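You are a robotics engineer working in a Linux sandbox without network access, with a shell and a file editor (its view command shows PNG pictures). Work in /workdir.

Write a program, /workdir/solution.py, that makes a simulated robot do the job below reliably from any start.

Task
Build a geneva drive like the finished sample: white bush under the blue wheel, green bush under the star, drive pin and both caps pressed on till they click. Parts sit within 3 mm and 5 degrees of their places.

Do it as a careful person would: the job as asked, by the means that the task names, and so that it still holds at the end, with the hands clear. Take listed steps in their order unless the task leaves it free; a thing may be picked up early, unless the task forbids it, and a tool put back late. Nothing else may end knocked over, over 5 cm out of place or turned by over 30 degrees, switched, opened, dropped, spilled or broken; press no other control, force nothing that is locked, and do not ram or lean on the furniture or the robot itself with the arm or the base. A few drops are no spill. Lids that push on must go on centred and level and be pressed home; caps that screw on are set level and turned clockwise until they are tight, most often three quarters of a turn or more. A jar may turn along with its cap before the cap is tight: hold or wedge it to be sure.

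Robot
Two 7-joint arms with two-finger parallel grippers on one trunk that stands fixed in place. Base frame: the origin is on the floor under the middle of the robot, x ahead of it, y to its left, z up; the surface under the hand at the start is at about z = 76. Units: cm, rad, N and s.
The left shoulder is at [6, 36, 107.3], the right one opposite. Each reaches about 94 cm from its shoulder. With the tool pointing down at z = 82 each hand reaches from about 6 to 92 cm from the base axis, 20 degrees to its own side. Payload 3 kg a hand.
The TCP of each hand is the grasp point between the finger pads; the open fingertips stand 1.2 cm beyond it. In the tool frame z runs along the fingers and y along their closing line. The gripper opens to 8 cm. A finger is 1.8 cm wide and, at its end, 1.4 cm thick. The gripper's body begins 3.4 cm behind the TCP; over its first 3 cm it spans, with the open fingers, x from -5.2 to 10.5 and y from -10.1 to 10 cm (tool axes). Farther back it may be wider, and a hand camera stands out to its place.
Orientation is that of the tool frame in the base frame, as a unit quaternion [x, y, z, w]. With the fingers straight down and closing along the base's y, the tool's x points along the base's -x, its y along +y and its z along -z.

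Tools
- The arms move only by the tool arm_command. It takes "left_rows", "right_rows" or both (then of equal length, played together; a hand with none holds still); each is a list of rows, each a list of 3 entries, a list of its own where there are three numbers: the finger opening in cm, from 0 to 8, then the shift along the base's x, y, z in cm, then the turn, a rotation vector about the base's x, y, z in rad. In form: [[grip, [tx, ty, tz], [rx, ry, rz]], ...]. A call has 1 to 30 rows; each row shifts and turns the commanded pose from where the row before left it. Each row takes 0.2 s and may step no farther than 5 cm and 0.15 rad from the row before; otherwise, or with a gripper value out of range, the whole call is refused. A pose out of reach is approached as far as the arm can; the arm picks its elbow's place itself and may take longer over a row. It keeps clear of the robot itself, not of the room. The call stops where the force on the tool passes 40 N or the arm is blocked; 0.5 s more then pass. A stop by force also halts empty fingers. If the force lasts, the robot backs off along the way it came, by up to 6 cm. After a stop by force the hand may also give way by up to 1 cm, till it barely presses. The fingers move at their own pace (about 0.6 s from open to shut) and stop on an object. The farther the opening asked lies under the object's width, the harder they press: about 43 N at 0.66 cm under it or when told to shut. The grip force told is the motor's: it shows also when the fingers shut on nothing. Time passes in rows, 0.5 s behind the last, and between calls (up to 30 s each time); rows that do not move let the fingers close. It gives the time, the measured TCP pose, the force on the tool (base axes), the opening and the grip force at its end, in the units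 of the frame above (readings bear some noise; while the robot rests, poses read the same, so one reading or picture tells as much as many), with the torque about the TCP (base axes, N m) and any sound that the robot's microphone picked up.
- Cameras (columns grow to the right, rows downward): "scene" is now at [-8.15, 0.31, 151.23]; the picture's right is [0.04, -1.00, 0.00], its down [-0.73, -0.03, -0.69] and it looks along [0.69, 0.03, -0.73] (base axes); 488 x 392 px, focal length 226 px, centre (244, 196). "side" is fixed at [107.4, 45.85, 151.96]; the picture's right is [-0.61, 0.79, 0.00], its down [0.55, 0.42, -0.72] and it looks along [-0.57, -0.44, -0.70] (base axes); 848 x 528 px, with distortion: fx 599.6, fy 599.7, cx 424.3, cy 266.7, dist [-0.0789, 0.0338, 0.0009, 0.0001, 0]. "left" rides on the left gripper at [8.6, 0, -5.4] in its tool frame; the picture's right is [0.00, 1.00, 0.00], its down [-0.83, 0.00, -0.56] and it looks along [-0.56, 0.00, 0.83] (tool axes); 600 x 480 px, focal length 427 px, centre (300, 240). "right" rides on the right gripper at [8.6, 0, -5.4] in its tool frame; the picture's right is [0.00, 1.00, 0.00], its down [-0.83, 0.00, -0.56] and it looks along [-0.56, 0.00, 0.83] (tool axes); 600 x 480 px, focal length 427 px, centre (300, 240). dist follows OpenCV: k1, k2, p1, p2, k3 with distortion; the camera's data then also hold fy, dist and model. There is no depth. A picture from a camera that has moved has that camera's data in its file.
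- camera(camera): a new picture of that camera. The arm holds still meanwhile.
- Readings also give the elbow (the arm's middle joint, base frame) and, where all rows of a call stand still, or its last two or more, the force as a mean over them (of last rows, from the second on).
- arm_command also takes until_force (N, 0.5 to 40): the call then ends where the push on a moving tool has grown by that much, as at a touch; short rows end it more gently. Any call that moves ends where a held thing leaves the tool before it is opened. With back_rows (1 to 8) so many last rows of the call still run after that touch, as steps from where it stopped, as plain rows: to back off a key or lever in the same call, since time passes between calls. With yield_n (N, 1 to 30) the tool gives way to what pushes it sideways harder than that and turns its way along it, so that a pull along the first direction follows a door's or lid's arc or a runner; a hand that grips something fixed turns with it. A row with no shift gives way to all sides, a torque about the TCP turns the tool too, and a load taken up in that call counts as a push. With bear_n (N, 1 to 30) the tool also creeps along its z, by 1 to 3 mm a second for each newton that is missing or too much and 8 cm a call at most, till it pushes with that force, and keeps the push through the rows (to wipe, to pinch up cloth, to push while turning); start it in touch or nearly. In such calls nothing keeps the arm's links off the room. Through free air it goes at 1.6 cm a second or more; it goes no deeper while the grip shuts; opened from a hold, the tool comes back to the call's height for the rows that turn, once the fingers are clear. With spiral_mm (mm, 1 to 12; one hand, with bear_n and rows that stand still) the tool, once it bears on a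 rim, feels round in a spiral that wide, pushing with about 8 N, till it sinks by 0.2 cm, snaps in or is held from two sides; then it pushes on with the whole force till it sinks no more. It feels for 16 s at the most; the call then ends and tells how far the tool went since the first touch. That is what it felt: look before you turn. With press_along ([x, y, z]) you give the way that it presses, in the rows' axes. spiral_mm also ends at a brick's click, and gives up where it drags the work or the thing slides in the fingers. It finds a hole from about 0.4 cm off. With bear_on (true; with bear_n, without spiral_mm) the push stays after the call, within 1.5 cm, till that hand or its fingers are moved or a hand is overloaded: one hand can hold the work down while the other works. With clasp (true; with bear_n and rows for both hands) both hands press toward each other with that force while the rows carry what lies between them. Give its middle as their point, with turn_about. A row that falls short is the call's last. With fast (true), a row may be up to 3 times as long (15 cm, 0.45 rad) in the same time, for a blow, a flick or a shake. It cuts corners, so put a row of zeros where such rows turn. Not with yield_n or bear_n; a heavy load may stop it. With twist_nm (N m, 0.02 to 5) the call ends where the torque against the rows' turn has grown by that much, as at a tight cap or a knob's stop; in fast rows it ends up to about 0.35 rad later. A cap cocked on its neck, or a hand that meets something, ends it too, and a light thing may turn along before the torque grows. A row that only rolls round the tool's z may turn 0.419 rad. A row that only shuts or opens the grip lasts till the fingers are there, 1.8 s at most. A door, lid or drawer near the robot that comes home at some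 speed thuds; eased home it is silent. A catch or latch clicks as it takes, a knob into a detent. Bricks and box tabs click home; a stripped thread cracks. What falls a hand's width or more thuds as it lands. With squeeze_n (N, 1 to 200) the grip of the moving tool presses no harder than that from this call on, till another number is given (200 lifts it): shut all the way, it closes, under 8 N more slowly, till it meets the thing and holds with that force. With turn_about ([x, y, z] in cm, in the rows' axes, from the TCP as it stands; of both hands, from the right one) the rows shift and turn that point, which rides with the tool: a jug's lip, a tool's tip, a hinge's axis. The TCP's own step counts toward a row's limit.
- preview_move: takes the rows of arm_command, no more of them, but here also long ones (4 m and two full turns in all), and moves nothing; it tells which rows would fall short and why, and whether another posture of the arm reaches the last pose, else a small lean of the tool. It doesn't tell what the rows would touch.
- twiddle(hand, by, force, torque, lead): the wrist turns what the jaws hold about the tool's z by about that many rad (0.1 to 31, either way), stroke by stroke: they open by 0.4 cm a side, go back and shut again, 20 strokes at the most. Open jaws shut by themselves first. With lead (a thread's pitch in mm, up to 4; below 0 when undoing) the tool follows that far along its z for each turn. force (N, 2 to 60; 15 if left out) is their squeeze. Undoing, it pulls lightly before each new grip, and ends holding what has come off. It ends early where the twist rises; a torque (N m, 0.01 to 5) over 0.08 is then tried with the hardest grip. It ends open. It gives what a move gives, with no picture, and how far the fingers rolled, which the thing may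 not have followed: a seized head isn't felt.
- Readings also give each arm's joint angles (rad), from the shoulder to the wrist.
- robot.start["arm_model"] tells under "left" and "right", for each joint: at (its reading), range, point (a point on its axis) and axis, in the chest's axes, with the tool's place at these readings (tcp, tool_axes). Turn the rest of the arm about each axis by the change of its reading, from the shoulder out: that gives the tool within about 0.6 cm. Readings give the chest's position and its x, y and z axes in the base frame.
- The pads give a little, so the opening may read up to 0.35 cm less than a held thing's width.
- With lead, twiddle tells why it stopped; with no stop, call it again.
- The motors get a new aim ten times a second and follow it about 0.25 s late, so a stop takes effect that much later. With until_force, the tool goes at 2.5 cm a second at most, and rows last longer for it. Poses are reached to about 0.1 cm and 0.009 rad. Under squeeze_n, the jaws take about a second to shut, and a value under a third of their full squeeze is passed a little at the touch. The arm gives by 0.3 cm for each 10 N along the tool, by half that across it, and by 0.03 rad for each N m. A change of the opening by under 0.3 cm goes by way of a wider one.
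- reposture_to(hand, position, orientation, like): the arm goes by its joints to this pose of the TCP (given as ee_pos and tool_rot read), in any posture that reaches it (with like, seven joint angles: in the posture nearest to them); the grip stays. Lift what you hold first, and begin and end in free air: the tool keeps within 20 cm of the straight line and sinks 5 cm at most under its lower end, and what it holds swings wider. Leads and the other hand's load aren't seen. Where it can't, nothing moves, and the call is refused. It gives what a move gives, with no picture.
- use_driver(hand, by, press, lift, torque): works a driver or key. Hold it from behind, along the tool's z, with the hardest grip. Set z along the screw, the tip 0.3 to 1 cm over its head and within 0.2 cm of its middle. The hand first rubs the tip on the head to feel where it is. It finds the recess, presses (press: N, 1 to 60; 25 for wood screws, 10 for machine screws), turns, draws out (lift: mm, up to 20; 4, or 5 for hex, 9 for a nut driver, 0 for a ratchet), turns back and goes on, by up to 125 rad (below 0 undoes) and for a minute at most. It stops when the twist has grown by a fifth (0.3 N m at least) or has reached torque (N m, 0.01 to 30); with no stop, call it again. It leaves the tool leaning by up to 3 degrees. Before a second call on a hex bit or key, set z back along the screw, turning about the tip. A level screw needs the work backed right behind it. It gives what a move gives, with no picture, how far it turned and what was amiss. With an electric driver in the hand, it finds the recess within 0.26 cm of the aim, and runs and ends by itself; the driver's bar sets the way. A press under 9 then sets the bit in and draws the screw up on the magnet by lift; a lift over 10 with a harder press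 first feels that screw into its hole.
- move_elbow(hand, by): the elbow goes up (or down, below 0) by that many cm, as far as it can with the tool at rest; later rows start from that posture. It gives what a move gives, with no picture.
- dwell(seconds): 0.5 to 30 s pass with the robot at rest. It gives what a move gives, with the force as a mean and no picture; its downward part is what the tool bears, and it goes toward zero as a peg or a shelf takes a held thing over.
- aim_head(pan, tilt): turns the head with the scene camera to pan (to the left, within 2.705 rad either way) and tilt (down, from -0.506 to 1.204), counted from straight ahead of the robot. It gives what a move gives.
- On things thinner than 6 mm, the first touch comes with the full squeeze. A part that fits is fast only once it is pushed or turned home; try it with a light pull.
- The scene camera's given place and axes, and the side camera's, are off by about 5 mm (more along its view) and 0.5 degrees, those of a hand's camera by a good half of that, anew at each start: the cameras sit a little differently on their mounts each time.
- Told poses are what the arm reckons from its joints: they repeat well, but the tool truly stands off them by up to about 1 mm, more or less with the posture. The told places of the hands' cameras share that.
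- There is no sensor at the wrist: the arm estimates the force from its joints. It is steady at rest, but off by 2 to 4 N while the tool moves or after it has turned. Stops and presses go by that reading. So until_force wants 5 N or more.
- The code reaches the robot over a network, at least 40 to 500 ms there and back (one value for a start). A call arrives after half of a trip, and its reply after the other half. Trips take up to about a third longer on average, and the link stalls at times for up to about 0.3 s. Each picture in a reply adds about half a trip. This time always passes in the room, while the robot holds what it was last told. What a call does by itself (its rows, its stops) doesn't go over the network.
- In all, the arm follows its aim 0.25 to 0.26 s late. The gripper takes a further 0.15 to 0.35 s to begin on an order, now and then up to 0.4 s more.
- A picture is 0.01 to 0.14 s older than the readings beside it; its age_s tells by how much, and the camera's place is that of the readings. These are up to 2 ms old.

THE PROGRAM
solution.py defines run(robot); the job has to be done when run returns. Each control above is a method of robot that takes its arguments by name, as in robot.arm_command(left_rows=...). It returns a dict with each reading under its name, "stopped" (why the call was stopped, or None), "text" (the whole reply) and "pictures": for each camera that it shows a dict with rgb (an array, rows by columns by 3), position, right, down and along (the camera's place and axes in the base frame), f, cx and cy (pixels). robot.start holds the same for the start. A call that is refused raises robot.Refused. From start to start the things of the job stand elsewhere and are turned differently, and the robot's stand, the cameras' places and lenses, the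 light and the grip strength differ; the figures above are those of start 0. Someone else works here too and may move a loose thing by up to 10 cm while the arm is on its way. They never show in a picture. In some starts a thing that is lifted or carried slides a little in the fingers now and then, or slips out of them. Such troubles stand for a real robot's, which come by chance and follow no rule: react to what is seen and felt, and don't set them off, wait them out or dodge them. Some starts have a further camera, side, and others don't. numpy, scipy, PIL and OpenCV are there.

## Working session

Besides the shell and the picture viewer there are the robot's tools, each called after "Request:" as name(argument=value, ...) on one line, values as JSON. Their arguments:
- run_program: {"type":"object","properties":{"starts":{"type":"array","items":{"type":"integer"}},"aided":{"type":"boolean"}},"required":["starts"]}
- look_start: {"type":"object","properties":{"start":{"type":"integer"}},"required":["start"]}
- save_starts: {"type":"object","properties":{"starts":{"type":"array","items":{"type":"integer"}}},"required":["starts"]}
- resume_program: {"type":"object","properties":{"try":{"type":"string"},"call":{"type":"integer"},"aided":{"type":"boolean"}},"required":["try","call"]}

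Start 0 reads:
t: 0.0
left_ee_pos: [48.19, 32.11, 110.78]
left_tool_rot: [0.0, 1.0, 0.0, 0.0]
left_ft_force: [0.0, 0.0, 0.0]
left_torque: [0.0, 0.0, 0.0]
left_gripper_width: 8.0
left_gripper_force: 0.1
left_joint angles: [0.042, -0.405, 0.045, 2.395, 0.019, 1.152, 0.075]
left_elbow: [1.09, 35.82, 139.6]
right_ee_pos: [58.22, -14.14, 104.88]
right_tool_rot: [0.001, 1.0, 0.0, 0.0]
right_ft_force: [0.0, 0.0, 0.0]
right_torque: [0.0, 0.0, 0.0]
right_gripper_width: 8.0
right_gripper_force: 0.0
right_joint angles: [0.311, 0.077, 0.087, 2.033, -0.007, 1.033, 0.403]
right_elbow: [15.9, -32.12, 138.2]
chest position: [-0.01, 0.02, 107.29]
chest axes: [[1.0, -0.0002, 0.0], [0.0002, 1.0, 0.0], [0.0, 0.0, 1.0]]
head pan, tilt: [0.037, 0.812]
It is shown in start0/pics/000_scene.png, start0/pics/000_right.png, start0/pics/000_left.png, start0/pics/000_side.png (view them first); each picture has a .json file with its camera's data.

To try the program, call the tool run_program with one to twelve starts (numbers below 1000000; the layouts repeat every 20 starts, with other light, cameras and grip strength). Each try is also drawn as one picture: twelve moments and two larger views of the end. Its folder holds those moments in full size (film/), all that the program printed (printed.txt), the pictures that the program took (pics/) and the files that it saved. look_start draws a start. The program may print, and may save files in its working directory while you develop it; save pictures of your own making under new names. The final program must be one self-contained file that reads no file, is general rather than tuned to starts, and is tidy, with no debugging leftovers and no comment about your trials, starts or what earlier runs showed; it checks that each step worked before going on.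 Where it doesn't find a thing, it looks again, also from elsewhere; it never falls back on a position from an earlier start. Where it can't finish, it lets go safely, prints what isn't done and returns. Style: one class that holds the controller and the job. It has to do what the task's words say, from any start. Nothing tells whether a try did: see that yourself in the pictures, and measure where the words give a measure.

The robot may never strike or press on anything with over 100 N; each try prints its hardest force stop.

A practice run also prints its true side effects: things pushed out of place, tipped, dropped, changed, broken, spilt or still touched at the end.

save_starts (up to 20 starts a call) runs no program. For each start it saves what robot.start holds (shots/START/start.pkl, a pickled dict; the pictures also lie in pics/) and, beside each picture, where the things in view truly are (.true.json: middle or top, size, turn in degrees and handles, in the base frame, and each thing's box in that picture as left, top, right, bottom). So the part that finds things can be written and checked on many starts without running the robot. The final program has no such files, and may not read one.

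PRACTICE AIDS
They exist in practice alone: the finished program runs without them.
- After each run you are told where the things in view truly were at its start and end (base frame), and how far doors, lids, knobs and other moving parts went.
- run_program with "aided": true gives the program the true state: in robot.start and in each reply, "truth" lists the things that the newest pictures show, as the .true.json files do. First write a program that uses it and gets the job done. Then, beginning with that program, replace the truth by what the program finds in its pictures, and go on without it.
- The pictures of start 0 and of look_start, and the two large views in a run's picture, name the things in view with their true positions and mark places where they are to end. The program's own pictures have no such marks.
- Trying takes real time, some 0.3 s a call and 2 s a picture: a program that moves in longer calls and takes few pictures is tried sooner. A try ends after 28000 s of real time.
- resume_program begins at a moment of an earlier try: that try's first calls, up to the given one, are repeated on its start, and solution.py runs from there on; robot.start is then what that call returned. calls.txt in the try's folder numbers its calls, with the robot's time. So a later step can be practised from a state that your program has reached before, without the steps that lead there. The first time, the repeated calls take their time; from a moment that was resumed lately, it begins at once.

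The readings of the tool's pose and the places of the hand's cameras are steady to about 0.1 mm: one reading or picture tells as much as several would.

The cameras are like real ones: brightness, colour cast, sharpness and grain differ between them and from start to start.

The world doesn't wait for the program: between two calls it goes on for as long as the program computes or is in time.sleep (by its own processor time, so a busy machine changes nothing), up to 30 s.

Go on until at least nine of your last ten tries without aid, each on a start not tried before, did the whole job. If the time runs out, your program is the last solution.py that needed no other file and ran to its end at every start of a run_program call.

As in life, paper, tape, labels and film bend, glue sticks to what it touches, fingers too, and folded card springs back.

```bash
cd /workdir; ls -laR . | head -50; cat start0/pics/*.json; nproc; free -g; python3 -c "import cv2, scipy, numpy; print(cv2.__version__, scipy.__version__, numpy.__version__)"
```

```text
.:
total 16
drwxr-xr-x  4 agent agent 4096 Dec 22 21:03 .
drwxr-xr-x 22 root  root  4096 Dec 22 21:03 ..
drwxr-xr-x  2 agent agent 4096 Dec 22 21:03 pics
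drwxr-xr-x  3 agent agent 4096 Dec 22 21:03 start0

./pics:
total 8
drwxr-xr-x 2 agent agent 4096 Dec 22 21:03 .
drwxr-xr-x 4 agent agent 4096 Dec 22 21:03 ..

./start0:
total 12
drwxr-xr-x 3 agent agent 4096 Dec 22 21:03 .
drwxr-xr-x 4 agent agent 4096 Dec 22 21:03 ..
drwxr-xr-x 2 agent agent 4096 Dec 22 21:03 pics

./start0/pics:
total 1748
drwxr-xr-x 2 agent agent   4096 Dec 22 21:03 .
drwxr-xr-x 3 agent agent   4096 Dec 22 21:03 ..
-rw-r--r-- 1 agent agent    192 Jan  1  1970 000_left.json
-rw-r--r-- 1 agent agent 333022 Jan  1  1970 000_left.png
-rw-r--r-- 1 agent agent    193 Jan  1  1970 000_right.json
-rw-r--r-- 1 agent agent 408183 Jan  1  1970 000_right.png
-rw-r--r-- 1 agent agent    195 Jan  1  1970 000_scene.json
-rw-r--r-- 1 agent agent 311804 Jan  1  1970 000_scene.png
-rw-r--r-- 1 agent agent    274 Jan  1  1970 000_side.json
-rw-r--r-- 1 agent agent 701402 Jan  1  1970 000_side.png
{"position": [39.56, 32.02, 116.24], "right": [-0.0021, 1.0, -0.0002], "down": [0.8271, 0.0019, 0.562], "along": [0.562, 0.0009, -0.8271], "f": 427.2, "cx": 300.0, "cy": 240.0, "age_s": 0.052}{"position": [49.58, -14.06, 110.26], "right": [-0.0014, 1.0, 0.0001], "down": [0.8269, 0.0011, 0.5625], "along": [0.5625, 0.001, -0.8269], "f": 427.2, "cx": 300.0, "cy": 240.0, "age_s": 0.042}{"position": [-8.15, 0.31, 151.23], "right": [0.0366, -0.9993, 0.0], "down": [-0.7251, -0.0265, -0.6881], "along": [0.6877, 0.0252, -0.7256], "f": 225.9, "cx": 244.0, "cy": 196.0, "age_s": 0.053}{"position": [107.4, 45.85, 151.96], "right": [-0.6093, 0.7929, 0.0], "down": [0.5521, 0.4242, -0.7178], "along": [-0.5692, -0.4374, -0.6962], "f": 599.6, "cx": 424.3, "cy": 266.7, "fy": 599.7, "dist": [-0.0789, 0.0338, 0.0009, 0.0001, 0], "model": "radial", "age_s": 0.078}2
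               total        used        free      shared  buff/cache   available
Mem:               3           0           3           0           0           3
Swap:              0           0           0
4.12.0 1.16.1 2.3.5
```

View /workdir/start0/pics/000_scene.png

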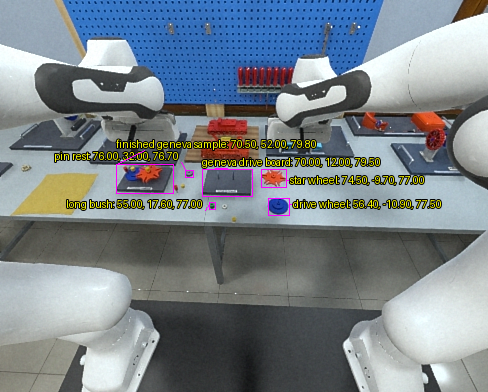

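View /workdir/start0/pics/000_right.png

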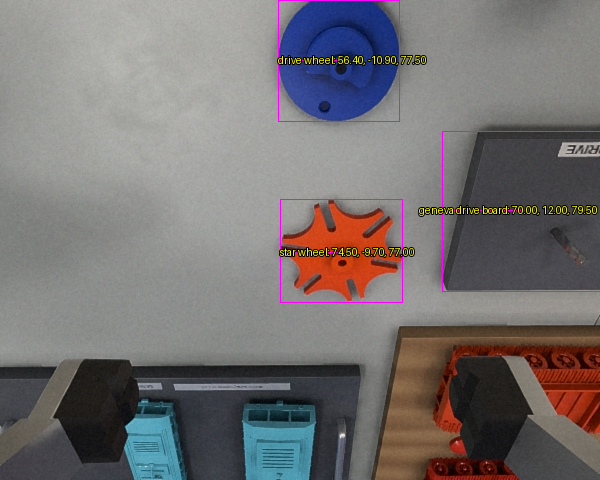

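View /workdir/start0/pics/000_left.png

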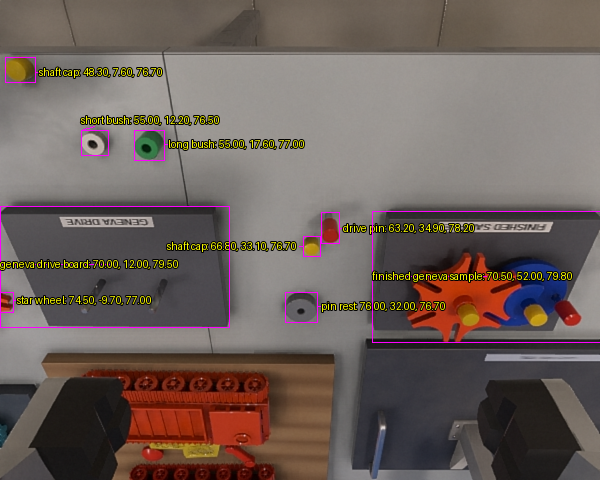

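View /workdir/start0/pics/000_side.png

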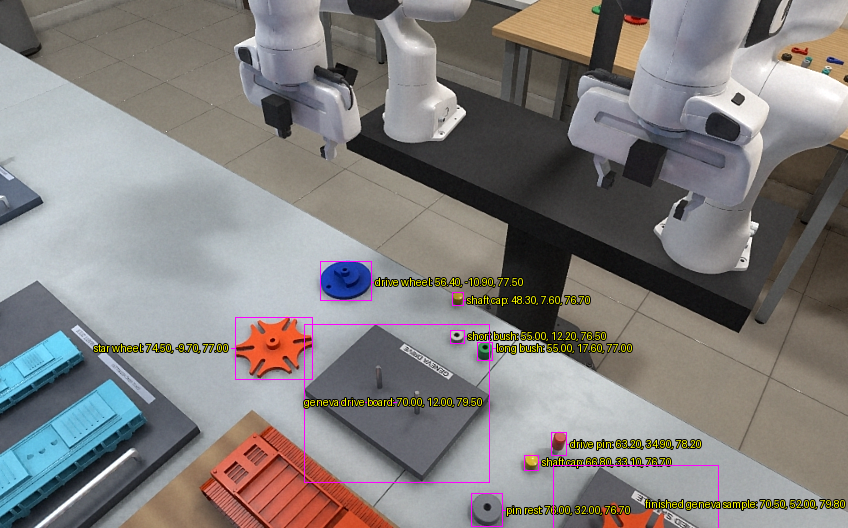

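Request:
save_starts(starts=[0,1,2,3,4,5,6,7,8,9,10,11,12,13,14,15,16,17,18,19])

```text
shots/0: start.pkl, pics/000_scene.true.json, pics/000_right.true.json, pics/000_left.true.json, pics/000_side.true.json
shots/1: start.pkl, pics/000_scene.true.json, pics/000_right.true.json, pics/000_left.true.json, pics/000_side.true.json
shots/2: start.pkl, pics/000_scene.true.json, pics/000_right.true.json, pics/000_left.true.json, pics/000_side.true.json
shots/3: start.pkl, pics/000_scene.true.json, pics/000_right.true.json, pics/000_left.true.json, pics/000_side.true.json
shots/4: start.pkl, pics/000_scene.true.json, pics/000_right.true.json, pics/000_left.true.json, pics/000_side.true.json
shots/5: start.pkl, pics/000_scene.true.json, pics/000_right.true.json, pics/000_left.true.json, pics/000_side.true.json
shots/6: start.pkl, pics/000_scene.true.json, pics/000_right.true.json, pics/000_left.true.json, pics/000_side.true.json
shots/7: start.pkl, pics/000_scene.true.json, pics/000_right.true.json, pics/000_left.true.json, pics/000_side.true.json
shots/8: start.pkl, pics/000_scene.true.json, pics/000_right.true.json, pics/000_left.true.json, pics/000_side.true.json
shots/9: start.pkl, pics/000_scene.true.json, pics/000_right.true.json, pics/000_left.true.json, pics/000_side.true.json
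shots/10: start.pkl, pics/000_scene.true.json, pics/000_right.true.json, pics/000_left.true.json, pics/000_side.true.json
shots/11: start.pkl, pics/000_scene.true.json, pics/000_right.true.json, pics/000_left.true.json, pics/000_side.true.json
shots/12: start.pkl, pics/000_scene.true.json, pics/000_right.true.json, pics/000_left.true.json, pics/000_side.true.json
shots/13: start.pkl, pics/000_scene.true.json, pics/000_right.true.json, pics/000_left.true.json, pics/000_side.true.json
shots/14: start.pkl, pics/000_scene.true.json, pics/000_right.true.json, pics/000_left.true.json, pics/000_side.true.json
shots/15: start.pkl, pics/000_scene.true.json, pics/000_right.true.json, pics/000_left.true.json, pics/000_side.true.json
shots/16: start.pkl, pics/000_scene.true.json, pics/000_right.true.json, pics/000_left.true.json, pics/000_side.true.json
shots/17: start.pkl, pics/000_scene.true.json, pics/000_right.true.json, pics/000_left.true.json, pics/000_side.true.json
shots/18: start.pkl, pics/000_scene.true.json, pics/000_right.true.json, pics/000_left.true.json, pics/000_side.true.json
shots/19: start.pkl, pics/000_scene.true.json, pics/000_right.true.json, pics/000_left.true.json, pics/000_side.true.json
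```

```bash
cd /workdir; ls -R shots/0; for f in shots/0/pics/*.true.json; do echo $f; cat $f; echo; done; python3 -c "
import pickle
s=pickle.load(open('shots/0/start.pkl','rb'))
for k,v in s.items():
    if k=='pictures':
        for c,p in v.items(): print(c,{a:(b if a!='rgb' else b.shape) for a,b in p.items()})
    else: print(k,repr(v))
"
```

```text
shots/0:
pics
start.pkl

shots/0/pics:
000_left.json
000_left.png
000_left.true.json
000_right.json
000_right.png
000_right.true.json
000_scene.json
000_scene.png
000_scene.true.json
000_side.json
000_side.png
000_side.true.json
shots/0/pics/000_left.true.json
{"time_s": 0.0, "things": [{"name": "short bush", "centre": [55.0, 12.2, 76.5], "size": [2.2, 2.2, 1.0], "yaw": 91.0, "tilt": 0, "foot_top_z": [76.0, 77.0], "box": [81, 130, 108, 155]}, {"name": "long bush", "centre": [55.0, 17.6, 77.0], "size": [2.2, 2.2, 2.0], "yaw": -112.0, "tilt": 0, "foot_top_z": [76.0, 78.0], "box": [134, 130, 164, 160]}, {"name": "drive wheel", "centre": [56.4, -10.9, 77.5], "size": [9.0, 9.0, 2.9], "yaw": -16.0, "tilt": 0, "foot_top_z": [76.0, 78.9]}, {"name": "star wheel", "centre": [74.5, -9.7, 77.0], "size": [11.3, 12.1, 1.9], "yaw": -72.0, "tilt": 0, "foot_top_z": [76.0, 77.9], "box": [0, 292, 13, 312]}, {"name": "drive pin", "centre": [63.2, 34.9, 78.2], "size": [1.7, 1.7, 4.4], "yaw": 129.0, "tilt": 0, "foot_top_z": [76.0, 80.4], "box": [321, 212, 339, 243]}, {"name": "shaft cap", "centre": [48.3, 7.6, 76.7], "size": [1.8, 1.8, 1.5], "yaw": -61.0, "tilt": 0, "foot_top_z": [76.0, 77.5], "box": [5, 57, 35, 82]}, {"name": "shaft cap", "centre": [66.8, 33.1, 76.7], "size": [1.8, 1.8, 1.5], "yaw": -2.0, "tilt": 0, "foot_top_z": [76.0, 77.5], "box": [303, 236, 320, 256]}, {"name": "geneva drive board", "centre": [70.0, 12.0, 79.5], "size":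 [22.0, 16.0, 7.0], "yaw": -90.0, "tilt": 0, "foot_top_z": [76.0, 83.0], "box": [0, 206, 229, 327]}, {"name": "pin rest", "centre": [76.0, 32.0, 76.7], "size": [3.8, 3.8, 1.4], "yaw": -90.0, "tilt": 0, "foot_top_z": [76.0, 77.4], "box": [285, 292, 317, 322]}, {"name": "finished geneva sample", "centre": [70.5, 52.0, 79.8], "size": [22.0, 16.0, 7.7], "yaw": -90.0, "tilt": 0, "foot_top_z": [76.0, 83.7], "box": [372, 211, 600, 342]}]}
shots/0/pics/000_right.true.json
{"time_s": 0.0, "things": [{"name": "short bush", "centre": [55.0, 12.2, 76.5], "size": [2.2, 2.2, 1.0], "yaw": 91.0, "tilt": 0, "foot_top_z": [76.0, 77.0]}, {"name": "long bush", "centre": [55.0, 17.6, 77.0], "size": [2.2, 2.2, 2.0], "yaw": -112.0, "tilt": 0, "foot_top_z": [76.0, 78.0]}, {"name": "drive wheel", "centre": [56.4, -10.9, 77.5], "size": [9.0, 9.0, 2.9], "yaw": -16.0, "tilt": 0, "foot_top_z": [76.0, 78.9], "box": [278, 0, 399, 121]}, {"name": "star wheel", "centre": [74.5, -9.7, 77.0], "size": [11.3, 12.1, 1.9], "yaw": -72.0, "tilt": 0, "foot_top_z": [76.0, 77.9], "box": [280, 199, 402, 302]}, {"name": "drive pin", "centre": [63.2, 34.9, 78.2], "size": [1.7, 1.7, 4.4], "yaw": 129.0, "tilt": 0, "foot_top_z": [76.0, 80.4]}, {"name": "shaft cap", "centre": [48.3, 7.6, 76.7], "size": [1.8, 1.8, 1.5], "yaw": -61.0, "tilt": 0, "foot_top_z": [76.0, 77.5]}, {"name": "shaft cap", "centre": [66.8, 33.1, 76.7], "size": [1.8, 1.8, 1.5], "yaw": -2.0, "tilt": 0, "foot_top_z": [76.0, 77.5]}, {"name": "geneva drive board", "centre": [70.0, 12.0, 79.5], "size": [22.0, 16.0, 7.0], "yaw": -90.0, "tilt": 0, "foot_top_z": [76.0, 83.0], "box": [442, 131, 600, 291]}, {"name": "pin rest", "centre": [76.0, 32.0, 76.7], "size": [3.8, 3.8, 1.4], "yaw": -90.0, "tilt": 0, "foot_top_z": [76.0, 77.4]}, {"name": "finished geneva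 sample", "centre": [70.5, 52.0, 79.8], "size": [22.0, 16.0, 7.7], "yaw": -90.0, "tilt": 0, "foot_top_z": [76.0, 83.7]}]}
shots/0/pics/000_scene.true.json
{"time_s": 0.0, "things": [{"name": "short bush", "centre": [55.0, 12.2, 76.5], "size": [2.2, 2.2, 1.0], "yaw": 91.0, "tilt": 0, "foot_top_z": [76.0, 77.0]}, {"name": "long bush", "centre": [55.0, 17.6, 77.0], "size": [2.2, 2.2, 2.0], "yaw": -112.0, "tilt": 0, "foot_top_z": [76.0, 78.0], "box": [209, 202, 215, 209]}, {"name": "drive wheel", "centre": [56.4, -10.9, 77.5], "size": [9.0, 9.0, 2.9], "yaw": -16.0, "tilt": 0, "foot_top_z": [76.0, 78.9], "box": [268, 198, 289, 215]}, {"name": "star wheel", "centre": [74.5, -9.7, 77.0], "size": [11.3, 12.1, 1.9], "yaw": -72.0, "tilt": 0, "foot_top_z": [76.0, 77.9], "box": [261, 169, 286, 187]}, {"name": "drive pin", "centre": [63.2, 34.9, 78.2], "size": [1.7, 1.7, 4.4], "yaw": 129.0, "tilt": 0, "foot_top_z": [76.0, 80.4]}, {"name": "shaft cap", "centre": [48.3, 7.6, 76.7], "size": [1.8, 1.8, 1.5], "yaw": -61.0, "tilt": 0, "foot_top_z": [76.0, 77.5]}, {"name": "shaft cap", "centre": [66.8, 33.1, 76.7], "size": [1.8, 1.8, 1.5], "yaw": -2.0, "tilt": 0, "foot_top_z": [76.0, 77.5]}, {"name": "geneva drive board", "centre": [70.0, 12.0, 79.5], "size": [22.0, 16.0, 7.0], "yaw": -90.0, "tilt": 0, "foot_top_z": [76.0, 83.0], "box": [202, 169, 252, 196]}, {"name": "pin rest", "centre": [76.0, 32.0, 76.7], "size": [3.8, 3.8, 1.4], "yaw": -90.0, "tilt": 0, "foot_top_z": [76.0, 77.4], "box": [185, 170, 193, 177]}, {"name": "finished geneva sample", "centre": [70.5, 52.0, 79.8], "size": [22.0, 16.0, 7.7], "yaw": -90.0, "tilt": 0, "foot_top_z": [76.0, 83.7], "box": [116, 164, 173, 193]}]}
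shots/0/pics/000_side.true.json
{"time_s": 0.0, "things": [{"name": "short bush", "centre": [55.0, 12.2, 76.5], "size": [2.2, 2.2, 1.0], "yaw": 91.0, "tilt": 0, "foot_top_z": [76.0, 77.0], "box": [450, 330, 464, 343]}, {"name": "long bush", "centre": [55.0, 17.6, 77.0], "size": [2.2, 2.2, 2.0], "yaw": -112.0, "tilt": 0, "foot_top_z": [76.0, 78.0], "box": [477, 342, 492, 360]}, {"name": "drive wheel", "centre": [56.4, -10.9, 77.5], "size": [9.0, 9.0, 2.9], "yaw": -16.0, "tilt": 0, "foot_top_z": [76.0, 78.9], "box": [320, 261, 371, 300]}, {"name": "star wheel", "centre": [74.5, -9.7, 77.0], "size": [11.3, 12.1, 1.9], "yaw": -72.0, "tilt": 0, "foot_top_z": [76.0, 77.9], "box": [235, 317, 312, 379]}, {"name": "drive pin", "centre": [63.2, 34.9, 78.2], "size": [1.7, 1.7, 4.4], "yaw": 129.0, "tilt": 0, "foot_top_z": [76.0, 80.4], "box": [551, 432, 566, 455]}, {"name": "shaft cap", "centre": [48.3, 7.6, 76.7], "size": [1.8, 1.8, 1.5], "yaw": -61.0, "tilt": 0, "foot_top_z": [76.0, 77.5], "box": [452, 292, 463, 305]}, {"name": "shaft cap", "centre": [66.8, 33.1, 76.7], "size": [1.8, 1.8, 1.5], "yaw": -2.0, "tilt": 0, "foot_top_z": [76.0, 77.5], "box": [524, 455, 538, 470]}, {"name": "geneva drive board", "centre": [70.0, 12.0, 79.5], "size": [22.0, 16.0, 7.0], "yaw": -90.0, "tilt": 0, "foot_top_z": [76.0, 83.0], "box": [304, 324, 489, 482]}, {"name": "pin rest", "centre": [76.0, 32.0, 76.7], "size": [3.8, 3.8, 1.4], "yaw": -90.0, "tilt": 0, "foot_top_z": [76.0, 77.4], "box": [471, 493, 502, 526]}, {"name": "finished geneva sample", "centre": [70.5, 52.0, 79.8], "size": [22.0, 16.0, 7.7], "yaw": -90.0, "tilt": 0, "foot_top_z": [76.0, 83.7], "box": [553, 465, 718, 542]}]}
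stopped None
text 't: 0.0\nleft_ee_pos: [48.19, 32.11, 110.78]\nleft_tool_rot: [0.0, 1.0, 0.0, 0.0]\nleft_ft_force: [0.0, 0.0, 0.0]\nleft_torque: [0.0, 0.0, 0.0]\nleft_gripper_width: 8.0\nleft_gripper_force: 0.1\nleft_joint angles: [0.042, -0.405, 0.045, 2.395, 0.019, 1.152, 0.075]\nleft_elbow: [1.09, 35.82, 139.6]\nright_ee_pos: [58.22, -14.14, 104.88]\nright_tool_rot: [0.001, 1.0, 0.0, 0.0]\nright_ft_force: [0.0, 0.0, 0.0]\nright_torque: [0.0, 0.0, 0.0]\nright_gripper_width: 8.0\nright_gripper_force: 0.0\nright_joint angles: [0.311, 0.077, 0.087, 2.033, -0.007, 1.033, 0.403]\nright_elbow: [15.9, -32.12, 138.2]\nchest position: [-0.01, 0.02, 107.29]\nchest axes: [[1.0, -0.0002, 0.0], [0.0002, 1.0, 0.0], [0.0, 0.0, 1.0]]\nhead pan, tilt: [0.037, 0.812]'
t 0.0
left_ee_pos [48.19, 32.11, 110.78]
left_tool_rot [0.0, 1.0, 0.0, 0.0]
left_ft_force [0.0, 0.0, 0.0]
left_torque [0.0, 0.0, 0.0]
left_gripper_width 8.0
left_gripper_force 0.1
left_joint angles [0.042, -0.405, 0.045, 2.395, 0.019, 1.152, 0.075]
left_elbow [1.09, 35.82, 139.6]
right_ee_pos [58.22, -14.14, 104.88]
right_tool_rot [0.001, 1.0, 0.0, 0.0]
right_ft_force [0.0, 0.0, 0.0]
right_torque [0.0, 0.0, 0.0]
right_gripper_width 8.0
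right_gripper_force 0.0
right_joint angles [0.311, 0.077, 0.087, 2.033, -0.007, 1.033, 0.403]
right_elbow [15.9, -32.12, 138.2]
chest position [-0.01, 0.02, 107.29]
chest axes [[1.0, -0.0002, 0.0], [0.0002, 1.0, 0.0], [0.0, 0.0, 1.0]]
head pan, tilt [0.037, 0.812]
scene {'position': array([ -8.15,   0.31, 151.23]), 'right': array([ 0.0366, -0.9993,  0.    ]), 'down': array([-0.7251, -0.0265, -0.6881]), 'along': array([ 0.6877,  0.0252, -0.7256]), 'f': 225.9, 'cx': 244.0, 'cy': 196.0, 'age_s': 0.053, 'rgb': (392, 488, 3)}
right {'position': array([ 49.58, -14.06, 110.26]), 'right': array([-1.4e-03,  1.0e+00,  1.0e-04]), 'down': array([0.8269, 0.0011, 0.5625]), 'along': array([ 0.5625,  0.001 , -0.8269]), 'f': 427.2, 'cx': 300.0, 'cy': 240.0, 'age_s': 0.042, 'rgb': (480, 600, 3)}
left {'position': array([ 39.56,  32.02, 116.24]), 'right': array([-2.1e-03,  1.0e+00, -2.0e-04]), 'down': array([0.8271, 0.0019, 0.562 ]), 'along': array([ 0.562 ,  0.0009, -0.8271]), 'f': 427.2, 'cx': 300.0, 'cy': 240.0, 'age_s': 0.052, 'rgb': (480, 600, 3)}
side {'position': array([107.4 ,  45.85, 151.96]), 'right': array([-0.6093,  0.7929,  0.    ]), 'down': array([ 0.5521,  0.4242, -0.7178]), 'along': array([-0.5692, -0.4374, -0.6962]), 'f': 599.6, 'cx': 424.3, 'cy': 266.7, 'fy': 599.7, 'dist': array([-0.0789,  0.0338,  0.0009,  0.0001,  0.    ]), 'model': 'radial', 'age_s': 0.078, 'rgb': (528, 848, 3)}
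arm_model {'left': {'at': [0.04154, -0.40561, 0.04503, 2.39529, 0.01937, 1.15227, 0.07505], 'range': [[-2.86234, 2.86234], [-1.72788, 1.72788], [-2.86234, 2.86234], [0.10472, 3.03687], [-2.86234, 2.86234], [-0.57596, 3.12414], [-3.64774, 2.07694]], 'point': [[6.0, 36.0, 0.0], [6.0, 36.0, 0.0], [-6.46, 36.52, 29.03], [1.09, 35.83, 32.29], [39.4, 32.79, 24.19], [39.4, 32.79, 24.19], [48.17, 32.13, 13.49]], 'axis': [[0.0, 0.0, -1.0], [0.0414, 0.9991, 0.0], [0.3943, -0.0164, -0.9188], [0.0828, 0.9964, 0.0178], [-0.9109, 0.0684, 0.407], [0.0749, 0.9972, 0.0], [0.0005, -0.0001, 1.0]], 'slides': [False, False, False, False, False, False, False], 'tcp': [48.17, 32.13, 3.49], 'tool_axes': [[-1.0, 0.0, 0.0005], [0.0, 1.0, 0.0001], [-0.0005, 0.0001, -1.0]]}, 'right': {'at': [0.31154, 0.07627, 0.08692, 2.03331, -0.0075, 1.03236, 0.40282], 'range': [[-2.86234, 2.86234], [-1.72788, 1.72788], [-2.86234, 2.86234], [0.10472, 3.03687], [-2.86234, 2.86234], [-0.57596, 3.12414], [-3.64774, 2.07694]], 'point': [[6.0, -36.0, 0.0], [6.0, -36.0, 0.0], [8.29, -35.26, 31.51], [15.87, -32.07, 30.88], [50.13, -17.57, 18.28], [50.13, -17.57, 18.28], [58.23, -14.13, 7.58]], 'axis': [[0.0, 0.0, 1.0], [-0.3065, 0.9519, 0.0], [0.0725, 0.0233, 0.9971], [-0.3877, 0.9218, 0.0066], [0.7901, 0.3359, -0.5127], [-0.3912, 0.9203, 0.0002], [-0.0001, 0.0001, -1.0]], 'slides': [False, False, False, False, False, False, False], 'tcp': [58.23, -14.13, -2.42], 'tool_axes': [[-1.0, 0.0009, 0.0001], [0.0009, 1.0, 0.0001], [-0.0001, 0.0001, -1.0]]}}
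```

```bash
cd /workdir; python3 -c "
import json,pickle
for i in range(20):
    s=pickle.load(open(f'shots/{i}/start.pkl','rb'))
    t=json.load(open(f'shots/{i}/pics/000_scene.true.json'))['things']
    print('---',i,s['left_ee_pos'],s['right_ee_pos'],s['chest position'],s['head pan, tilt'],list(s['pictures']),[ (p['f'],p['rgb'].shape, 'dist' in p) for p in s['pictures'].values()])
    for x in t: print('   ',x['name'],x['centre'],x['size'],x['yaw'],x['tilt'],x['foot_top_z'], [k for k in x if k not in ('name','centre','size','yaw','tilt','foot_top_z','box')])
"
```

```text
--- 0 [48.19, 32.11, 110.78] [58.22, -14.14, 104.88] [-0.01, 0.02, 107.29] [0.037, 0.812] ['scene', 'right', 'left', 'side'] [(225.9, (392, 488, 3), False), (427.2, (480, 600, 3), False), (427.2, (480, 600, 3), False), (599.6, (528, 848, 3), True)]
    short bush [55.0, 12.2, 76.5] [2.2, 2.2, 1.0] 91.0 0 [76.0, 77.0] []
    long bush [55.0, 17.6, 77.0] [2.2, 2.2, 2.0] -112.0 0 [76.0, 78.0] []
    drive wheel [56.4, -10.9, 77.5] [9.0, 9.0, 2.9] -16.0 0 [76.0, 78.9] []
    star wheel [74.5, -9.7, 77.0] [11.3, 12.1, 1.9] -72.0 0 [76.0, 77.9] []
    drive pin [63.2, 34.9, 78.2] [1.7, 1.7, 4.4] 129.0 0 [76.0, 80.4] []
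    shaft cap [48.3, 7.6, 76.7] [1.8, 1.8, 1.5] -61.0 0 [76.0, 77.5] []
    shaft cap [66.8, 33.1, 76.7] [1.8, 1.8, 1.5] -2.0 0 [76.0, 77.5] []
    geneva drive board [70.0, 12.0, 79.5] [22.0, 16.0, 7.0] -90.0 0 [76.0, 83.0] []
    pin rest [76.0, 32.0, 76.7] [3.8, 3.8, 1.4] -90.0 0 [76.0, 77.4] []
    finished geneva sample [70.5, 52.0, 79.8] [22.0, 16.0, 7.7] -90.0 0 [76.0, 83.7] []
--- 1 [57.51, 36.95, 102.63] [65.22, -19.72, 105.92] [-0.01, -0.0, 107.31] [0.08, 0.78] ['scene', 'right', 'left', 'side'] [(225.3, (392, 488, 3), False), (427.2, (480, 600, 3), False), (427.2, (480, 600, 3), False), (651.0, (528, 848, 3), True)]
    short bush [48.3, 30.8, 76.5] [2.2, 2.2, 1.0] -175.0 0 [76.0, 77.0] []
    long bush [45.9, 10.7, 77.0] [2.2, 2.2, 2.0] 31.0 0 [76.0, 78.0] []
    drive wheel [45.1, -16.3, 77.5] [9.0, 9.0, 2.9] 174.0 0 [76.0, 78.9] []
    star wheel [70.2, -20.9, 77.0] [11.3, 12.1, 1.9] 87.0 0 [76.0, 77.9] []
    drive pin [49.3, 25.5, 78.2] [1.7, 1.7, 4.4] -64.0 0 [76.0, 80.4] []
    shaft cap [54.0, 21.7, 76.7] [1.8, 1.8, 1.5] 1.0 0 [76.0, 77.5] []
    shaft cap [45.7, 2.4, 76.7] [1.8, 1.8, 1.5] -114.0 0 [76.0, 77.5] []
    finished geneva sample [60.5, 42.0, 79.8] [22.0, 16.0, 7.7] -90.0 0 [76.0, 83.7] []
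    pin rest [66.0, 22.0, 76.7] [3.8, 3.8, 1.4] -90.0 0 [76.0, 77.4] []
    geneva drive board [60.0, 2.0, 79.5] [22.0, 16.0, 7.0] -90.0 0 [76.0, 83.0] []
    model carrier [82.1, 5.2, 80.5] [25.0, 11.5, 5.2] -91.0 0 [77.9, 83.1] []
    brake model [86.6, 53.2, 87.2] [45.5, 29.2, 22.5] -90.0 0 [76.0, 98.5] ['handles']
    model railcar [97.2, -26.8, 80.2] [8.5, 23.6, 4.6] -93.0 0 [77.9, 82.4] []
    printed hatch [95.8, -1.5, 78.4] [3.4, 3.4, 1.1] -90.0 0 [77.9, 79.0] []
--- 2 [50.93, 24.88, 102.55] [55.74, -21.58, 102.85] [0.0, -0.01, 107.29] [-0.077, 0.831] ['scene', 'right', 'left', 'side'] [(243.2, (392, 488, 3), False), (427.2, (480, 600, 3), False), (427.2, (480, 600, 3), False), (578.7, (528, 848, 3), True)]
    short bush [52.0, 1.9, 76.5] [2.2, 2.2, 1.0] 149.0 0 [76.0, 77.0] []
    long bush [45.9, 0.8, 77.0] [2.2, 2.2, 2.0] 76.0 0 [76.0, 78.0] []
    drive wheel [53.4, -20.1, 77.5] [9.0, 9.0, 2.9] 34.0 0 [76.0, 78.9] []
    star wheel [67.6, -16.4, 77.0] [11.3, 12.1, 1.9] 91.0 0 [76.0, 77.9] []
    drive pin [57.0, 22.8, 78.2] [1.7, 1.7, 4.4] -93.0 0 [76.0, 80.4] []
    shaft cap [52.0, 7.4, 76.7] [1.8, 1.8, 1.5] -15.0 0 [76.0, 77.5] []
    shaft cap [68.8, 16.6, 76.7] [1.8, 1.8, 1.5] -11.0 0 [76.0, 77.5] []
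    pin rest [71.0, 22.0, 76.7] [3.8, 3.8, 1.4] -90.0 0 [76.0, 77.4] []
    finished geneva sample [65.5, 42.0, 79.8] [22.0, 16.0, 7.7] -90.0 0 [76.0, 83.7] []
    geneva drive board [65.0, 2.0, 79.5] [22.0, 16.0, 7.0] -90.0 0 [76.0, 83.0] []
--- 3 [53.38, 32.79, 103.32] [57.58, -16.53, 106.01] [0.02, -0.0, 107.3] [-0.138, 0.867] ['scene', 'right', 'left', 'side'] [(234.7, (392, 488, 3), False), (427.2, (480, 600, 3), False), (427.2, (480, 600, 3), False), (603.4, (528, 848, 3), True)]
    short bush [57.0, 21.7, 76.5] [2.2, 2.2, 1.0] 163.0 0 [76.0, 77.0] []
    long bush [44.4, 0.5, 77.0] [2.2, 2.2, 2.0] -128.0 0 [76.0, 78.0] []
    drive wheel [44.3, -19.5, 77.5] [9.0, 9.0, 2.9] 99.0 0 [76.0, 78.9] []
    star wheel [64.3, -29.0, 77.0] [11.3, 12.1, 1.9] 171.0 0 [76.0, 77.9] []
    drive pin [42.8, 15.3, 78.2] [1.7, 1.7, 4.4] 170.0 0 [76.0, 80.4] []
    shaft cap [67.9, 11.1, 76.7] [1.8, 1.8, 1.5] 76.0 0 [76.0, 77.5] []
    shaft cap [42.4, 7.0, 76.7] [1.8, 1.8, 1.5] 171.0 0 [76.0, 77.5] []
    finished geneva sample [60.5, 37.0, 79.8] [22.0, 16.0, 7.7] -90.0 0 [76.0, 83.7] []
    geneva drive board [60.0, -3.0, 79.5] [22.0, 16.0, 7.0] -90.0 0 [76.0, 83.0] []
    pin rest [66.0, 17.0, 76.7] [3.8, 3.8, 1.4] -90.0 0 [76.0, 77.4] []
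    model carrier [82.1, 0.2, 80.5] [25.0, 11.5, 5.2] -91.0 0 [77.9, 83.1] []Traceback (most recent call last):
  File "<string>", line 7, in <module>
    for x in t: print('   ',x['name'],x['centre'],x['size'],x['yaw'],x['tilt'],x['foot_top_z'], [k for k in x if k not in ('name','centre','size','yaw','tilt','foot_top_z','box')])
                                                  ~^^^^^^^^
KeyError: 'size'
```

```bash
cd /workdir; python3 -c "
import json,pickle
names=['geneva drive board','finished geneva sample','pin rest','short bush','long bush','drive wheel','star wheel','drive pin','shaft cap']
for i in range(20):
    s=pickle.load(open(f'shots/{i}/start.pkl','rb'))
    t=json.load(open(f'shots/{i}/pics/000_scene.true.json'))['things']
    print('---',i,s['left_ee_pos'],s['right_ee_pos'],s['chest position'],s['head pan, tilt'],list(s['pictures']))
    o=[]
    for n in names:
        for x in t:
            if x['name']==n: o.append(f\"{n.split()[0][:5]}{n.split()[-1][:3]}:{x['centre'][0]},{x['centre'][1]},{x.get('foot_top_z',[0])[0]}/{x.get('yaw')}/{x.get('tilt')}\")
    print('  ',' '.join(o))
    print('   other:',[(x['name'],x.get('centre') or x) for x in t if x['name'] not in names])
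"
```

```text
--- 0 [48.19, 32.11, 110.78] [58.22, -14.14, 104.88] [-0.01, 0.02, 107.29] [0.037, 0.812] ['scene', 'right', 'left', 'side']
   genevboa:70.0,12.0,76.0/-90.0/0 finissam:70.5,52.0,76.0/-90.0/0 pinres:76.0,32.0,76.0/-90.0/0 shortbus:55.0,12.2,76.0/91.0/0 longbus:55.0,17.6,76.0/-112.0/0 drivewhe:56.4,-10.9,76.0/-16.0/0 starwhe:74.5,-9.7,76.0/-72.0/0 drivepin:63.2,34.9,76.0/129.0/0 shaftcap:48.3,7.6,76.0/-61.0/0 shaftcap:66.8,33.1,76.0/-2.0/0
   other: []
--- 1 [57.51, 36.95, 102.63] [65.22, -19.72, 105.92] [-0.01, -0.0, 107.31] [0.08, 0.78] ['scene', 'right', 'left', 'side']
   genevboa:60.0,2.0,76.0/-90.0/0 finissam:60.5,42.0,76.0/-90.0/0 pinres:66.0,22.0,76.0/-90.0/0 shortbus:48.3,30.8,76.0/-175.0/0 longbus:45.9,10.7,76.0/31.0/0 drivewhe:45.1,-16.3,76.0/174.0/0 starwhe:70.2,-20.9,76.0/87.0/0 drivepin:49.3,25.5,76.0/-64.0/0 shaftcap:54.0,21.7,76.0/1.0/0 shaftcap:45.7,2.4,76.0/-114.0/0
   other: [('model carrier', [82.1, 5.2, 80.5]), ('brake model', [86.6, 53.2, 87.2]), ('model railcar', [97.2, -26.8, 80.2]), ('printed hatch', [95.8, -1.5, 78.4])]
--- 2 [50.93, 24.88, 102.55] [55.74, -21.58, 102.85] [0.0, -0.01, 107.29] [-0.077, 0.831] ['scene', 'right', 'left', 'side']
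   genevboa:65.0,2.0,76.0/-90.0/0 finissam:65.5,42.0,76.0/-90.0/0 pinres:71.0,22.0,76.0/-90.0/0 shortbus:52.0,1.9,76.0/149.0/0 longbus:45.9,0.8,76.0/76.0/0 drivewhe:53.4,-20.1,76.0/34.0/0 starwhe:67.6,-16.4,76.0/91.0/0 drivepin:57.0,22.8,76.0/-93.0/0 shaftcap:52.0,7.4,76.0/-15.0/0 shaftcap:68.8,16.6,76.0/-11.0/0
   other: []
--- 3 [53.38, 32.79, 103.32] [57.58, -16.53, 106.01] [0.02, -0.0, 107.3] [-0.138, 0.867] ['scene', 'right', 'left', 'side']
   genevboa:60.0,-3.0,76.0/-90.0/0 finissam:60.5,37.0,76.0/-90.0/0 pinres:66.0,17.0,76.0/-90.0/0 shortbus:57.0,21.7,76.0/163.0/0 longbus:44.4,0.5,76.0/-128.0/0 drivewhe:44.3,-19.5,76.0/99.0/0 starwhe:64.3,-29.0,76.0/171.0/0 drivepin:42.8,15.3,76.0/170.0/0 shaftcap:67.9,11.1,76.0/76.0/0 shaftcap:42.4,7.0,76.0/171.0/0
   other: [('model carrier', [82.1, 0.2, 80.5]), ('hand wheel', [94.8, 39.4, 96.7]), ('brake model', [86.6, 48.2, 87.2])]
--- 4 [42.9, 32.64, 100.27] [48.48, 1.82, 100.36] [0.02, 0.01, 107.28] [0.051, 0.86] ['scene', 'right', 'left', 'side']
   genevboa:60.0,12.0,76.0/-90.0/0 finissam:60.5,52.0,76.0/-90.0/0 pinres:66.0,32.0,76.0/-90.0/0 shortbus:60.8,31.6,76.0/-104.0/0 longbus:48.3,20.9,76.0/-169.0/0 drivewhe:46.7,-7.8,76.0/-170.0/0 starwhe:62.6,-9.7,76.0/-147.0/0 drivepin:48.8,32.3,76.0/13.0/0 shaftcap:42.9,6.6,76.0/121.0/0 shaftcap:47.0,26.4,76.0/-143.0/0
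   other: [('brake lever', [81.0, 43.6, 90.0]), ('model carrier', [82.1, 15.2, 80.5])]
--- 5 [50.63, 17.5, 103.82] [50.7, -18.96, 110.67] [-0.0, -0.01, 107.29] [-0.096, 0.803] ['scene', 'right', 'left', 'side']
   genevboa:70.0,-8.0,76.0/-90.0/0 finissam:70.5,32.0,76.0/-90.0/0 pinres:76.0,12.0,76.0/-90.0/0 shortbus:60.2,6.9,76.0/29.0/0 longbus:68.7,13.3,76.0/-106.0/0 drivewhe:53.9,-19.1,76.0/-176.0/0 starwhe:73.9,-29.1,76.0/123.0/0 drivepin:52.2,6.7,76.0/-93.0/0 shaftcap:57.0,19.3,76.0/60.0/0 shaftcap:56.1,0.3,76.0/113.0/0
   other: [('brake lever', [91.0, 23.6, 90.0])]
--- 6 [58.57, 37.27, 110.07] [64.93, -16.37, 109.88] [-0.01, -0.0, 107.3] [-0.093, 0.833] ['scene', 'right', 'left', 'side']
   genevboa:70.0,-3.0,76.0/-90.0/0 finissam:70.5,37.0,76.0/-90.0/0 pinres:76.0,17.0,76.0/-90.0/0 shortbus:50.5,18.4,76.0/29.0/0 longbus:51.9,8.9,76.0/28.0/0 drivewhe:52.7,0.1,76.0/94.0/0 starwhe:77.4,-24.8,76.0/2.0/0 drivepin:59.9,22.9,76.0/-89.0/0 shaftcap:54.7,13.5,76.0/101.0/0 shaftcap:70.7,11.8,76.0/-80.0/0
   other: [('brake lever', [91.0, 28.6, 90.0]), ('model carrier', [92.1, 0.2, 80.5])]
--- 7 [53.51, 11.96, 108.4] [48.49, -29.9, 102.03] [-0.01, -0.0, 107.3] [-0.099, 0.824] ['scene', 'right', 'left', 'side']
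   genevboa:65.0,-8.0,76.0/-90.0/0 finissam:65.5,32.0,76.0/-90.0/0 pinres:71.0,12.0,76.0/-90.0/0 shortbus:45.0,-0.9,76.0/-177.0/0 longbus:57.8,14.8,76.0/-24.0/0 drivewhe:49.5,-29.0,76.0/138.0/0 starwhe:70.9,-29.7,76.0/-87.0/0 drivepin:52.9,5.7,76.0/-17.0/0 shaftcap:66.2,11.7,76.0/-77.0/0 shaftcap:50.8,-7.8,76.0/94.0/0
   other: [('brake lever', [86.0, 23.6, 90.0])]
--- 8 [41.64, 35.25, 110.9] [65.58, -0.15, 100.29] [0.0, -0.02, 107.29] [0.089, 0.923] ['scene', 'right', 'left', 'side']
   genevboa:55.0,12.0,76.0/-90.0/0 finissam:55.5,52.0,76.0/-90.0/0 pinres:61.0,32.0,76.0/-90.0/0 shortbus:46.4,33.2,76.0/74.0/0 longbus:56.2,37.2,76.0/29.0/0 drivewhe:38.3,-10.0,76.0/145.0/0 starwhe:56.9,-10.1,76.0/-112.0/0 drivepin:59.6,26.9,76.0/120.0/0 shaftcap:41.1,1.3,76.0/136.0/0 shaftcap:48.4,27.2,76.0/-127.0/0
   other: [('model carrier', [77.1, 15.2, 80.5]), ('printed hatch', [90.8, 8.5, 78.4]), ('misprinted bracket', [88.5, 13.9, 78.4]), ('hardboard base', [87.5, 17.0, 76.9]), ('model railcar', [92.2, -16.8, 80.2]), ('printed link', [90.5, 22.5, 78.5])]
--- 9 [53.65, 16.65, 106.48] [59.92, -32.03, 104.08] [0.0, 0.01, 107.32] [-0.157, 0.789] ['scene', 'right', 'left', 'side']
   genevboa:70.0,-8.0,76.0/-90.0/0 finissam:70.5,32.0,76.0/-90.0/0 pinres:76.0,12.0,76.0/-90.0/0 shortbus:63.8,6.2,76.0/6.0/0 longbus:64.6,16.2,76.0/-179.0/0 drivewhe:56.0,-28.6,76.0/92.0/0 starwhe:70.3,-30.3,76.0/-73.0/0 drivepin:80.9,-3.1,76.0/162.0/0 shaftcap:56.7,-12.0,76.0/-114.0/0 shaftcap:56.1,12.9,76.0/50.0/0
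   other: []
--- 10 [55.49, 38.91, 108.45] [40.92, -3.38, 108.15] [0.01, -0.0, 107.31] [0.007, 0.827] ['scene', 'right', 'left', 'side']
   genevboa:65.0,7.0,76.0/-90.0/0 finissam:65.5,47.0,76.0/-90.0/0 pinres:71.0,27.0,76.0/-90.0/0 shortbus:50.8,22.0,76.0/164.0/0 longbus:49.2,0.5,76.0/-131.0/0 drivewhe:50.7,-12.2,76.0/-70.0/0 starwhe:70.0,-13.4,76.0/112.0/0 drivepin:60.4,23.0,76.0/-16.0/0 shaftcap:65.4,24.6,76.0/18.0/0 shaftcap:64.7,30.9,76.0/-3.0/0
   other: [('brake lever', [86.0, 38.6, 90.0])]
--- 11 [49.18, 20.76, 104.34] [60.0, -35.21, 103.83] [-0.01, 0.02, 107.34] [-0.112, 1.011] ['scene', 'right', 'left', 'side']
   genevboa:65.0,-8.0,76.0/-90.0/0 finissam:65.5,32.0,76.0/-90.0/0 pinres:71.0,12.0,76.0/-90.0/0 shortbus:64.2,8.9,76.0/137.0/0 longbus:51.3,2.7,76.0/150.0/0 drivewhe:48.5,-19.7,76.0/-104.0/0 starwhe:64.2,-28.2,76.0/-164.0/0 drivepin:49.5,-10.2,76.0/150.0/0 shaftcap:53.6,-9.9,76.0/-176.0/0 shaftcap:49.4,8.5,76.0/93.0/0
   other: []
--- 12 [47.65, 21.29, 104.61] [60.12, -24.96, 110.85] [0.0, 0.01, 107.3] [-0.099, 0.915] ['scene', 'right', 'left', 'side']
   genevboa:55.0,-8.0,76.0/-90.0/0 finissam:55.5,32.0,76.0/-90.0/0 pinres:61.0,12.0,76.0/-90.0/0 shortbus:51.0,10.3,76.0/-34.0/0 longbus:36.5,14.7,76.0/51.0/0 drivewhe:44.0,-30.8,76.0/-25.0/0 starwhe:60.4,-29.0,76.0/-96.0/0 drivepin:38.4,8.1,76.0/19.0/0 shaftcap:41.7,-3.6,76.0/-66.0/0 shaftcap:45.4,13.2,76.0/-109.0/0
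   other: [('brake lever', [76.0, 23.6, 90.0]), ('model carrier', [77.1, -4.8, 80.5]), ('hand wheel', [89.8, 34.4, 96.7])]
--- 13 [58.52, 18.79, 109.89] [55.11, -27.58, 100.32] [-0.0, -0.01, 107.3] [-0.063, 0.785] ['scene', 'right', 'left', 'side']
   genevboa:70.0,-3.0,76.0/-90.0/0 finissam:70.5,37.0,76.0/-90.0/0 pinres:76.0,17.0,76.0/-90.0/0 shortbus:62.4,-17.7,76.0/-55.0/0 longbus:67.4,18.4,76.0/157.0/0 drivewhe:59.7,-26.0,76.0/-171.0/0 starwhe:74.9,-24.9,76.0/154.0/0 drivepin:59.7,12.6,76.0/27.0/0 shaftcap:53.5,9.7,76.0/-173.0/0 shaftcap:58.7,-1.5,76.0/83.0/0
   other: [('brake lever', [91.0, 28.6, 90.0])]
--- 14 [43.31, 27.79, 108.62] [66.62, -11.47, 100.96] [0.0, -0.0, 107.29] [0.105, 0.911] ['scene', 'right', 'left', 'side']
   genevboa:60.0,2.0,76.0/-90.0/0 finissam:60.5,42.0,76.0/-90.0/0 pinres:66.0,22.0,76.0/-90.0/0 shortbus:44.4,14.5,76.0/11.0/0 longbus:60.1,23.5,76.0/-57.0/0 drivewhe:40.6,0.7,76.0/-13.0/0 starwhe:66.1,-18.5,76.0/-95.0/0 drivepin:51.8,23.5,76.0/142.0/0 shaftcap:52.5,16.2,76.0/-5.0/0 shaftcap:46.9,21.6,76.0/53.0/0
   other: [('model carrier', [82.1, 5.2, 80.5]), ('printed hatch', [95.8, -1.5, 78.4]), ('misprinted bracket', [93.5, 4.0, 78.4]), ('hardboard base', [92.5, 7.0, 76.9]), ('model railcar', [97.3, -26.8, 80.2]), ('printed link', [95.5, 12.5, 78.5])]
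--- 15 [53.76, 20.62, 103.96] [60.51, -34.01, 110.3] [0.0, 0.0, 107.3] [0.166, 1.019] ['scene', 'right', 'left', 'side']
   genevboa:65.0,-3.0,76.0/-90.0/0 finissam:65.5,37.0,76.0/-90.0/0 pinres:71.0,17.0,76.0/-90.0/0 shortbus:48.4,-0.7,76.0/170.0/0 longbus:49.1,25.3,76.0/-77.0/0 drivewhe:50.8,-22.4,76.0/6.0/0 starwhe:67.0,-25.3,76.0/-70.0/0 drivepin:53.5,-9.6,76.0/124.0/0 shaftcap:53.8,15.6,76.0/-34.0/0 shaftcap:64.5,14.5,76.0/34.0/0
   other: [('brake lever', [86.0, 28.6, 90.0])]
--- 16 [64.76, 18.71, 102.6] [61.47, -29.45, 105.02] [-0.02, -0.03, 107.29] [-0.028, 0.85] ['scene', 'right', 'left', 'side']
   genevboa:65.0,-3.0,76.0/-90.0/0 finissam:65.5,37.0,76.0/-90.0/0 pinres:71.0,17.0,76.0/-90.0/0 shortbus:49.9,3.3,76.0/168.0/0 longbus:49.7,-10.1,76.0/32.0/0 drivewhe:53.9,-24.7,76.0/-69.0/0 starwhe:69.1,-25.5,76.0/105.0/0 drivepin:48.0,-4.5,76.0/-84.0/0 shaftcap:72.6,10.9,76.0/-110.0/0 shaftcap:58.8,14.7,76.0/-127.0/0
   other: [('model carrier', [87.1, 0.2, 80.5]), ('printed link', [100.5, 7.5, 78.5]), ('hardboard base', [97.5, 2.0, 76.9])]
--- 17 [63.23, 28.46, 105.69] [56.96, -21.21, 102.38] [-0.01, 0.01, 107.32] [0.044, 0.822] ['scene', 'right', 'left', 'side']
   genevboa:75.0,2.0,76.0/-90.0/0 finissam:75.5,42.0,76.0/-90.0/0 pinres:81.0,22.0,76.0/-90.0/0 shortbus:61.2,-6.3,76.0/-35.0/0 longbus:57.1,4.3,76.0/-147.0/0 drivewhe:55.9,-19.5,76.0/-123.0/0 starwhe:71.2,-20.9,76.0/178.0/0 drivepin:83.0,16.4,76.0/-72.0/0 shaftcap:60.9,-2.0,76.0/-95.0/0 shaftcap:61.9,22.1,76.0/-152.0/0
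   other: []
--- 18 [47.91, 31.7, 110.07] [65.99, -18.0, 104.63] [0.0, -0.01, 107.3] [0.037, 0.855] ['scene', 'right', 'left', 'side']
   genevboa:65.0,7.0,76.0/-90.0/0 finissam:65.5,47.0,76.0/-90.0/0 pinres:71.0,27.0,76.0/-90.0/0 shortbus:64.2,30.4,76.0/115.0/0 longbus:52.0,-1.2,76.0/61.0/0 drivewhe:45.7,-12.0,76.0/141.0/0 starwhe:64.6,-13.8,76.0/-177.0/0 drivepin:49.3,16.6,76.0/-95.0/0 shaftcap:60.7,25.6,76.0/-21.0/0 shaftcap:47.9,22.9,76.0/-65.0/0
   other: [('model carrier', [87.1, 10.2, 80.5]), ('model railcar', [102.2, -21.8, 80.2])]
--- 19 [45.07, 39.23, 106.66] [48.22, -5.39, 101.98] [0.01, -0.01, 107.28] [0.161, 0.939] ['scene', 'right', 'left', 'side']
   genevboa:55.0,7.0,76.0/-90.0/0 finissam:55.5,47.0,76.0/-90.0/0 pinres:61.0,27.0,76.0/-90.0/0 shortbus:38.4,14.3,76.0/36.0/0 longbus:36.3,7.3,76.0/-48.0/0 drivewhe:38.5,-3.9,76.0/-67.0/0 starwhe:60.8,-15.7,76.0/-83.0/0 drivepin:45.6,32.4,76.0/-78.0/0 shaftcap:42.2,19.5,76.0/-166.0/0 shaftcap:48.8,23.8,76.0/92.0/0
   other: [('model carrier', [77.1, 10.2, 80.5])]
```

```bash
cd /workdir; mkdir -p dev; cat > dev/mont.py <<'E'
import sys,cv2,numpy as np
def mont(files,out,cols=3,scale=1.0,crop=None):
    ims=[]
    for f in files:
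        im=cv2.imread(f) if isinstance(f,str) else f
        if crop: im=im[crop[1]:crop[3],crop[0]:crop[2]]
        im=cv2.resize(im,None,fx=scale,fy=scale,interpolation=cv2.INTER_CUBIC if scale>1 else cv2.INTER_AREA)
        if isinstance(f,str): cv2.putText(im,f[-28:],(3,12),0,0.4,(0,255,255),1)
        ims.append(im)
    h=max(i.shape[0] for i in ims); w=max(i.shape[1] for i in ims)
    rows=(len(ims)+cols-1)//cols
    M=np.zeros((rows*h,cols*w,3),np.uint8)
    for k,i in enumerate(ims): M[k//cols*h:k//cols*h+i.shape[0],k%cols*w:k%cols*w+i.shape[1]]=i
    cv2.imwrite(out,M)
if __name__=='__main__':
    mont(sys.argv[4:],sys.argv[1],int(sys.argv[2]),float(sys.argv[3]))
E
python3 dev/mont.py dev/m.png 4 1 shots/{1,2,3,4,5,6,7,8,9,10,11,12}/pics/000_scene.png
```

```text
(no output)
```

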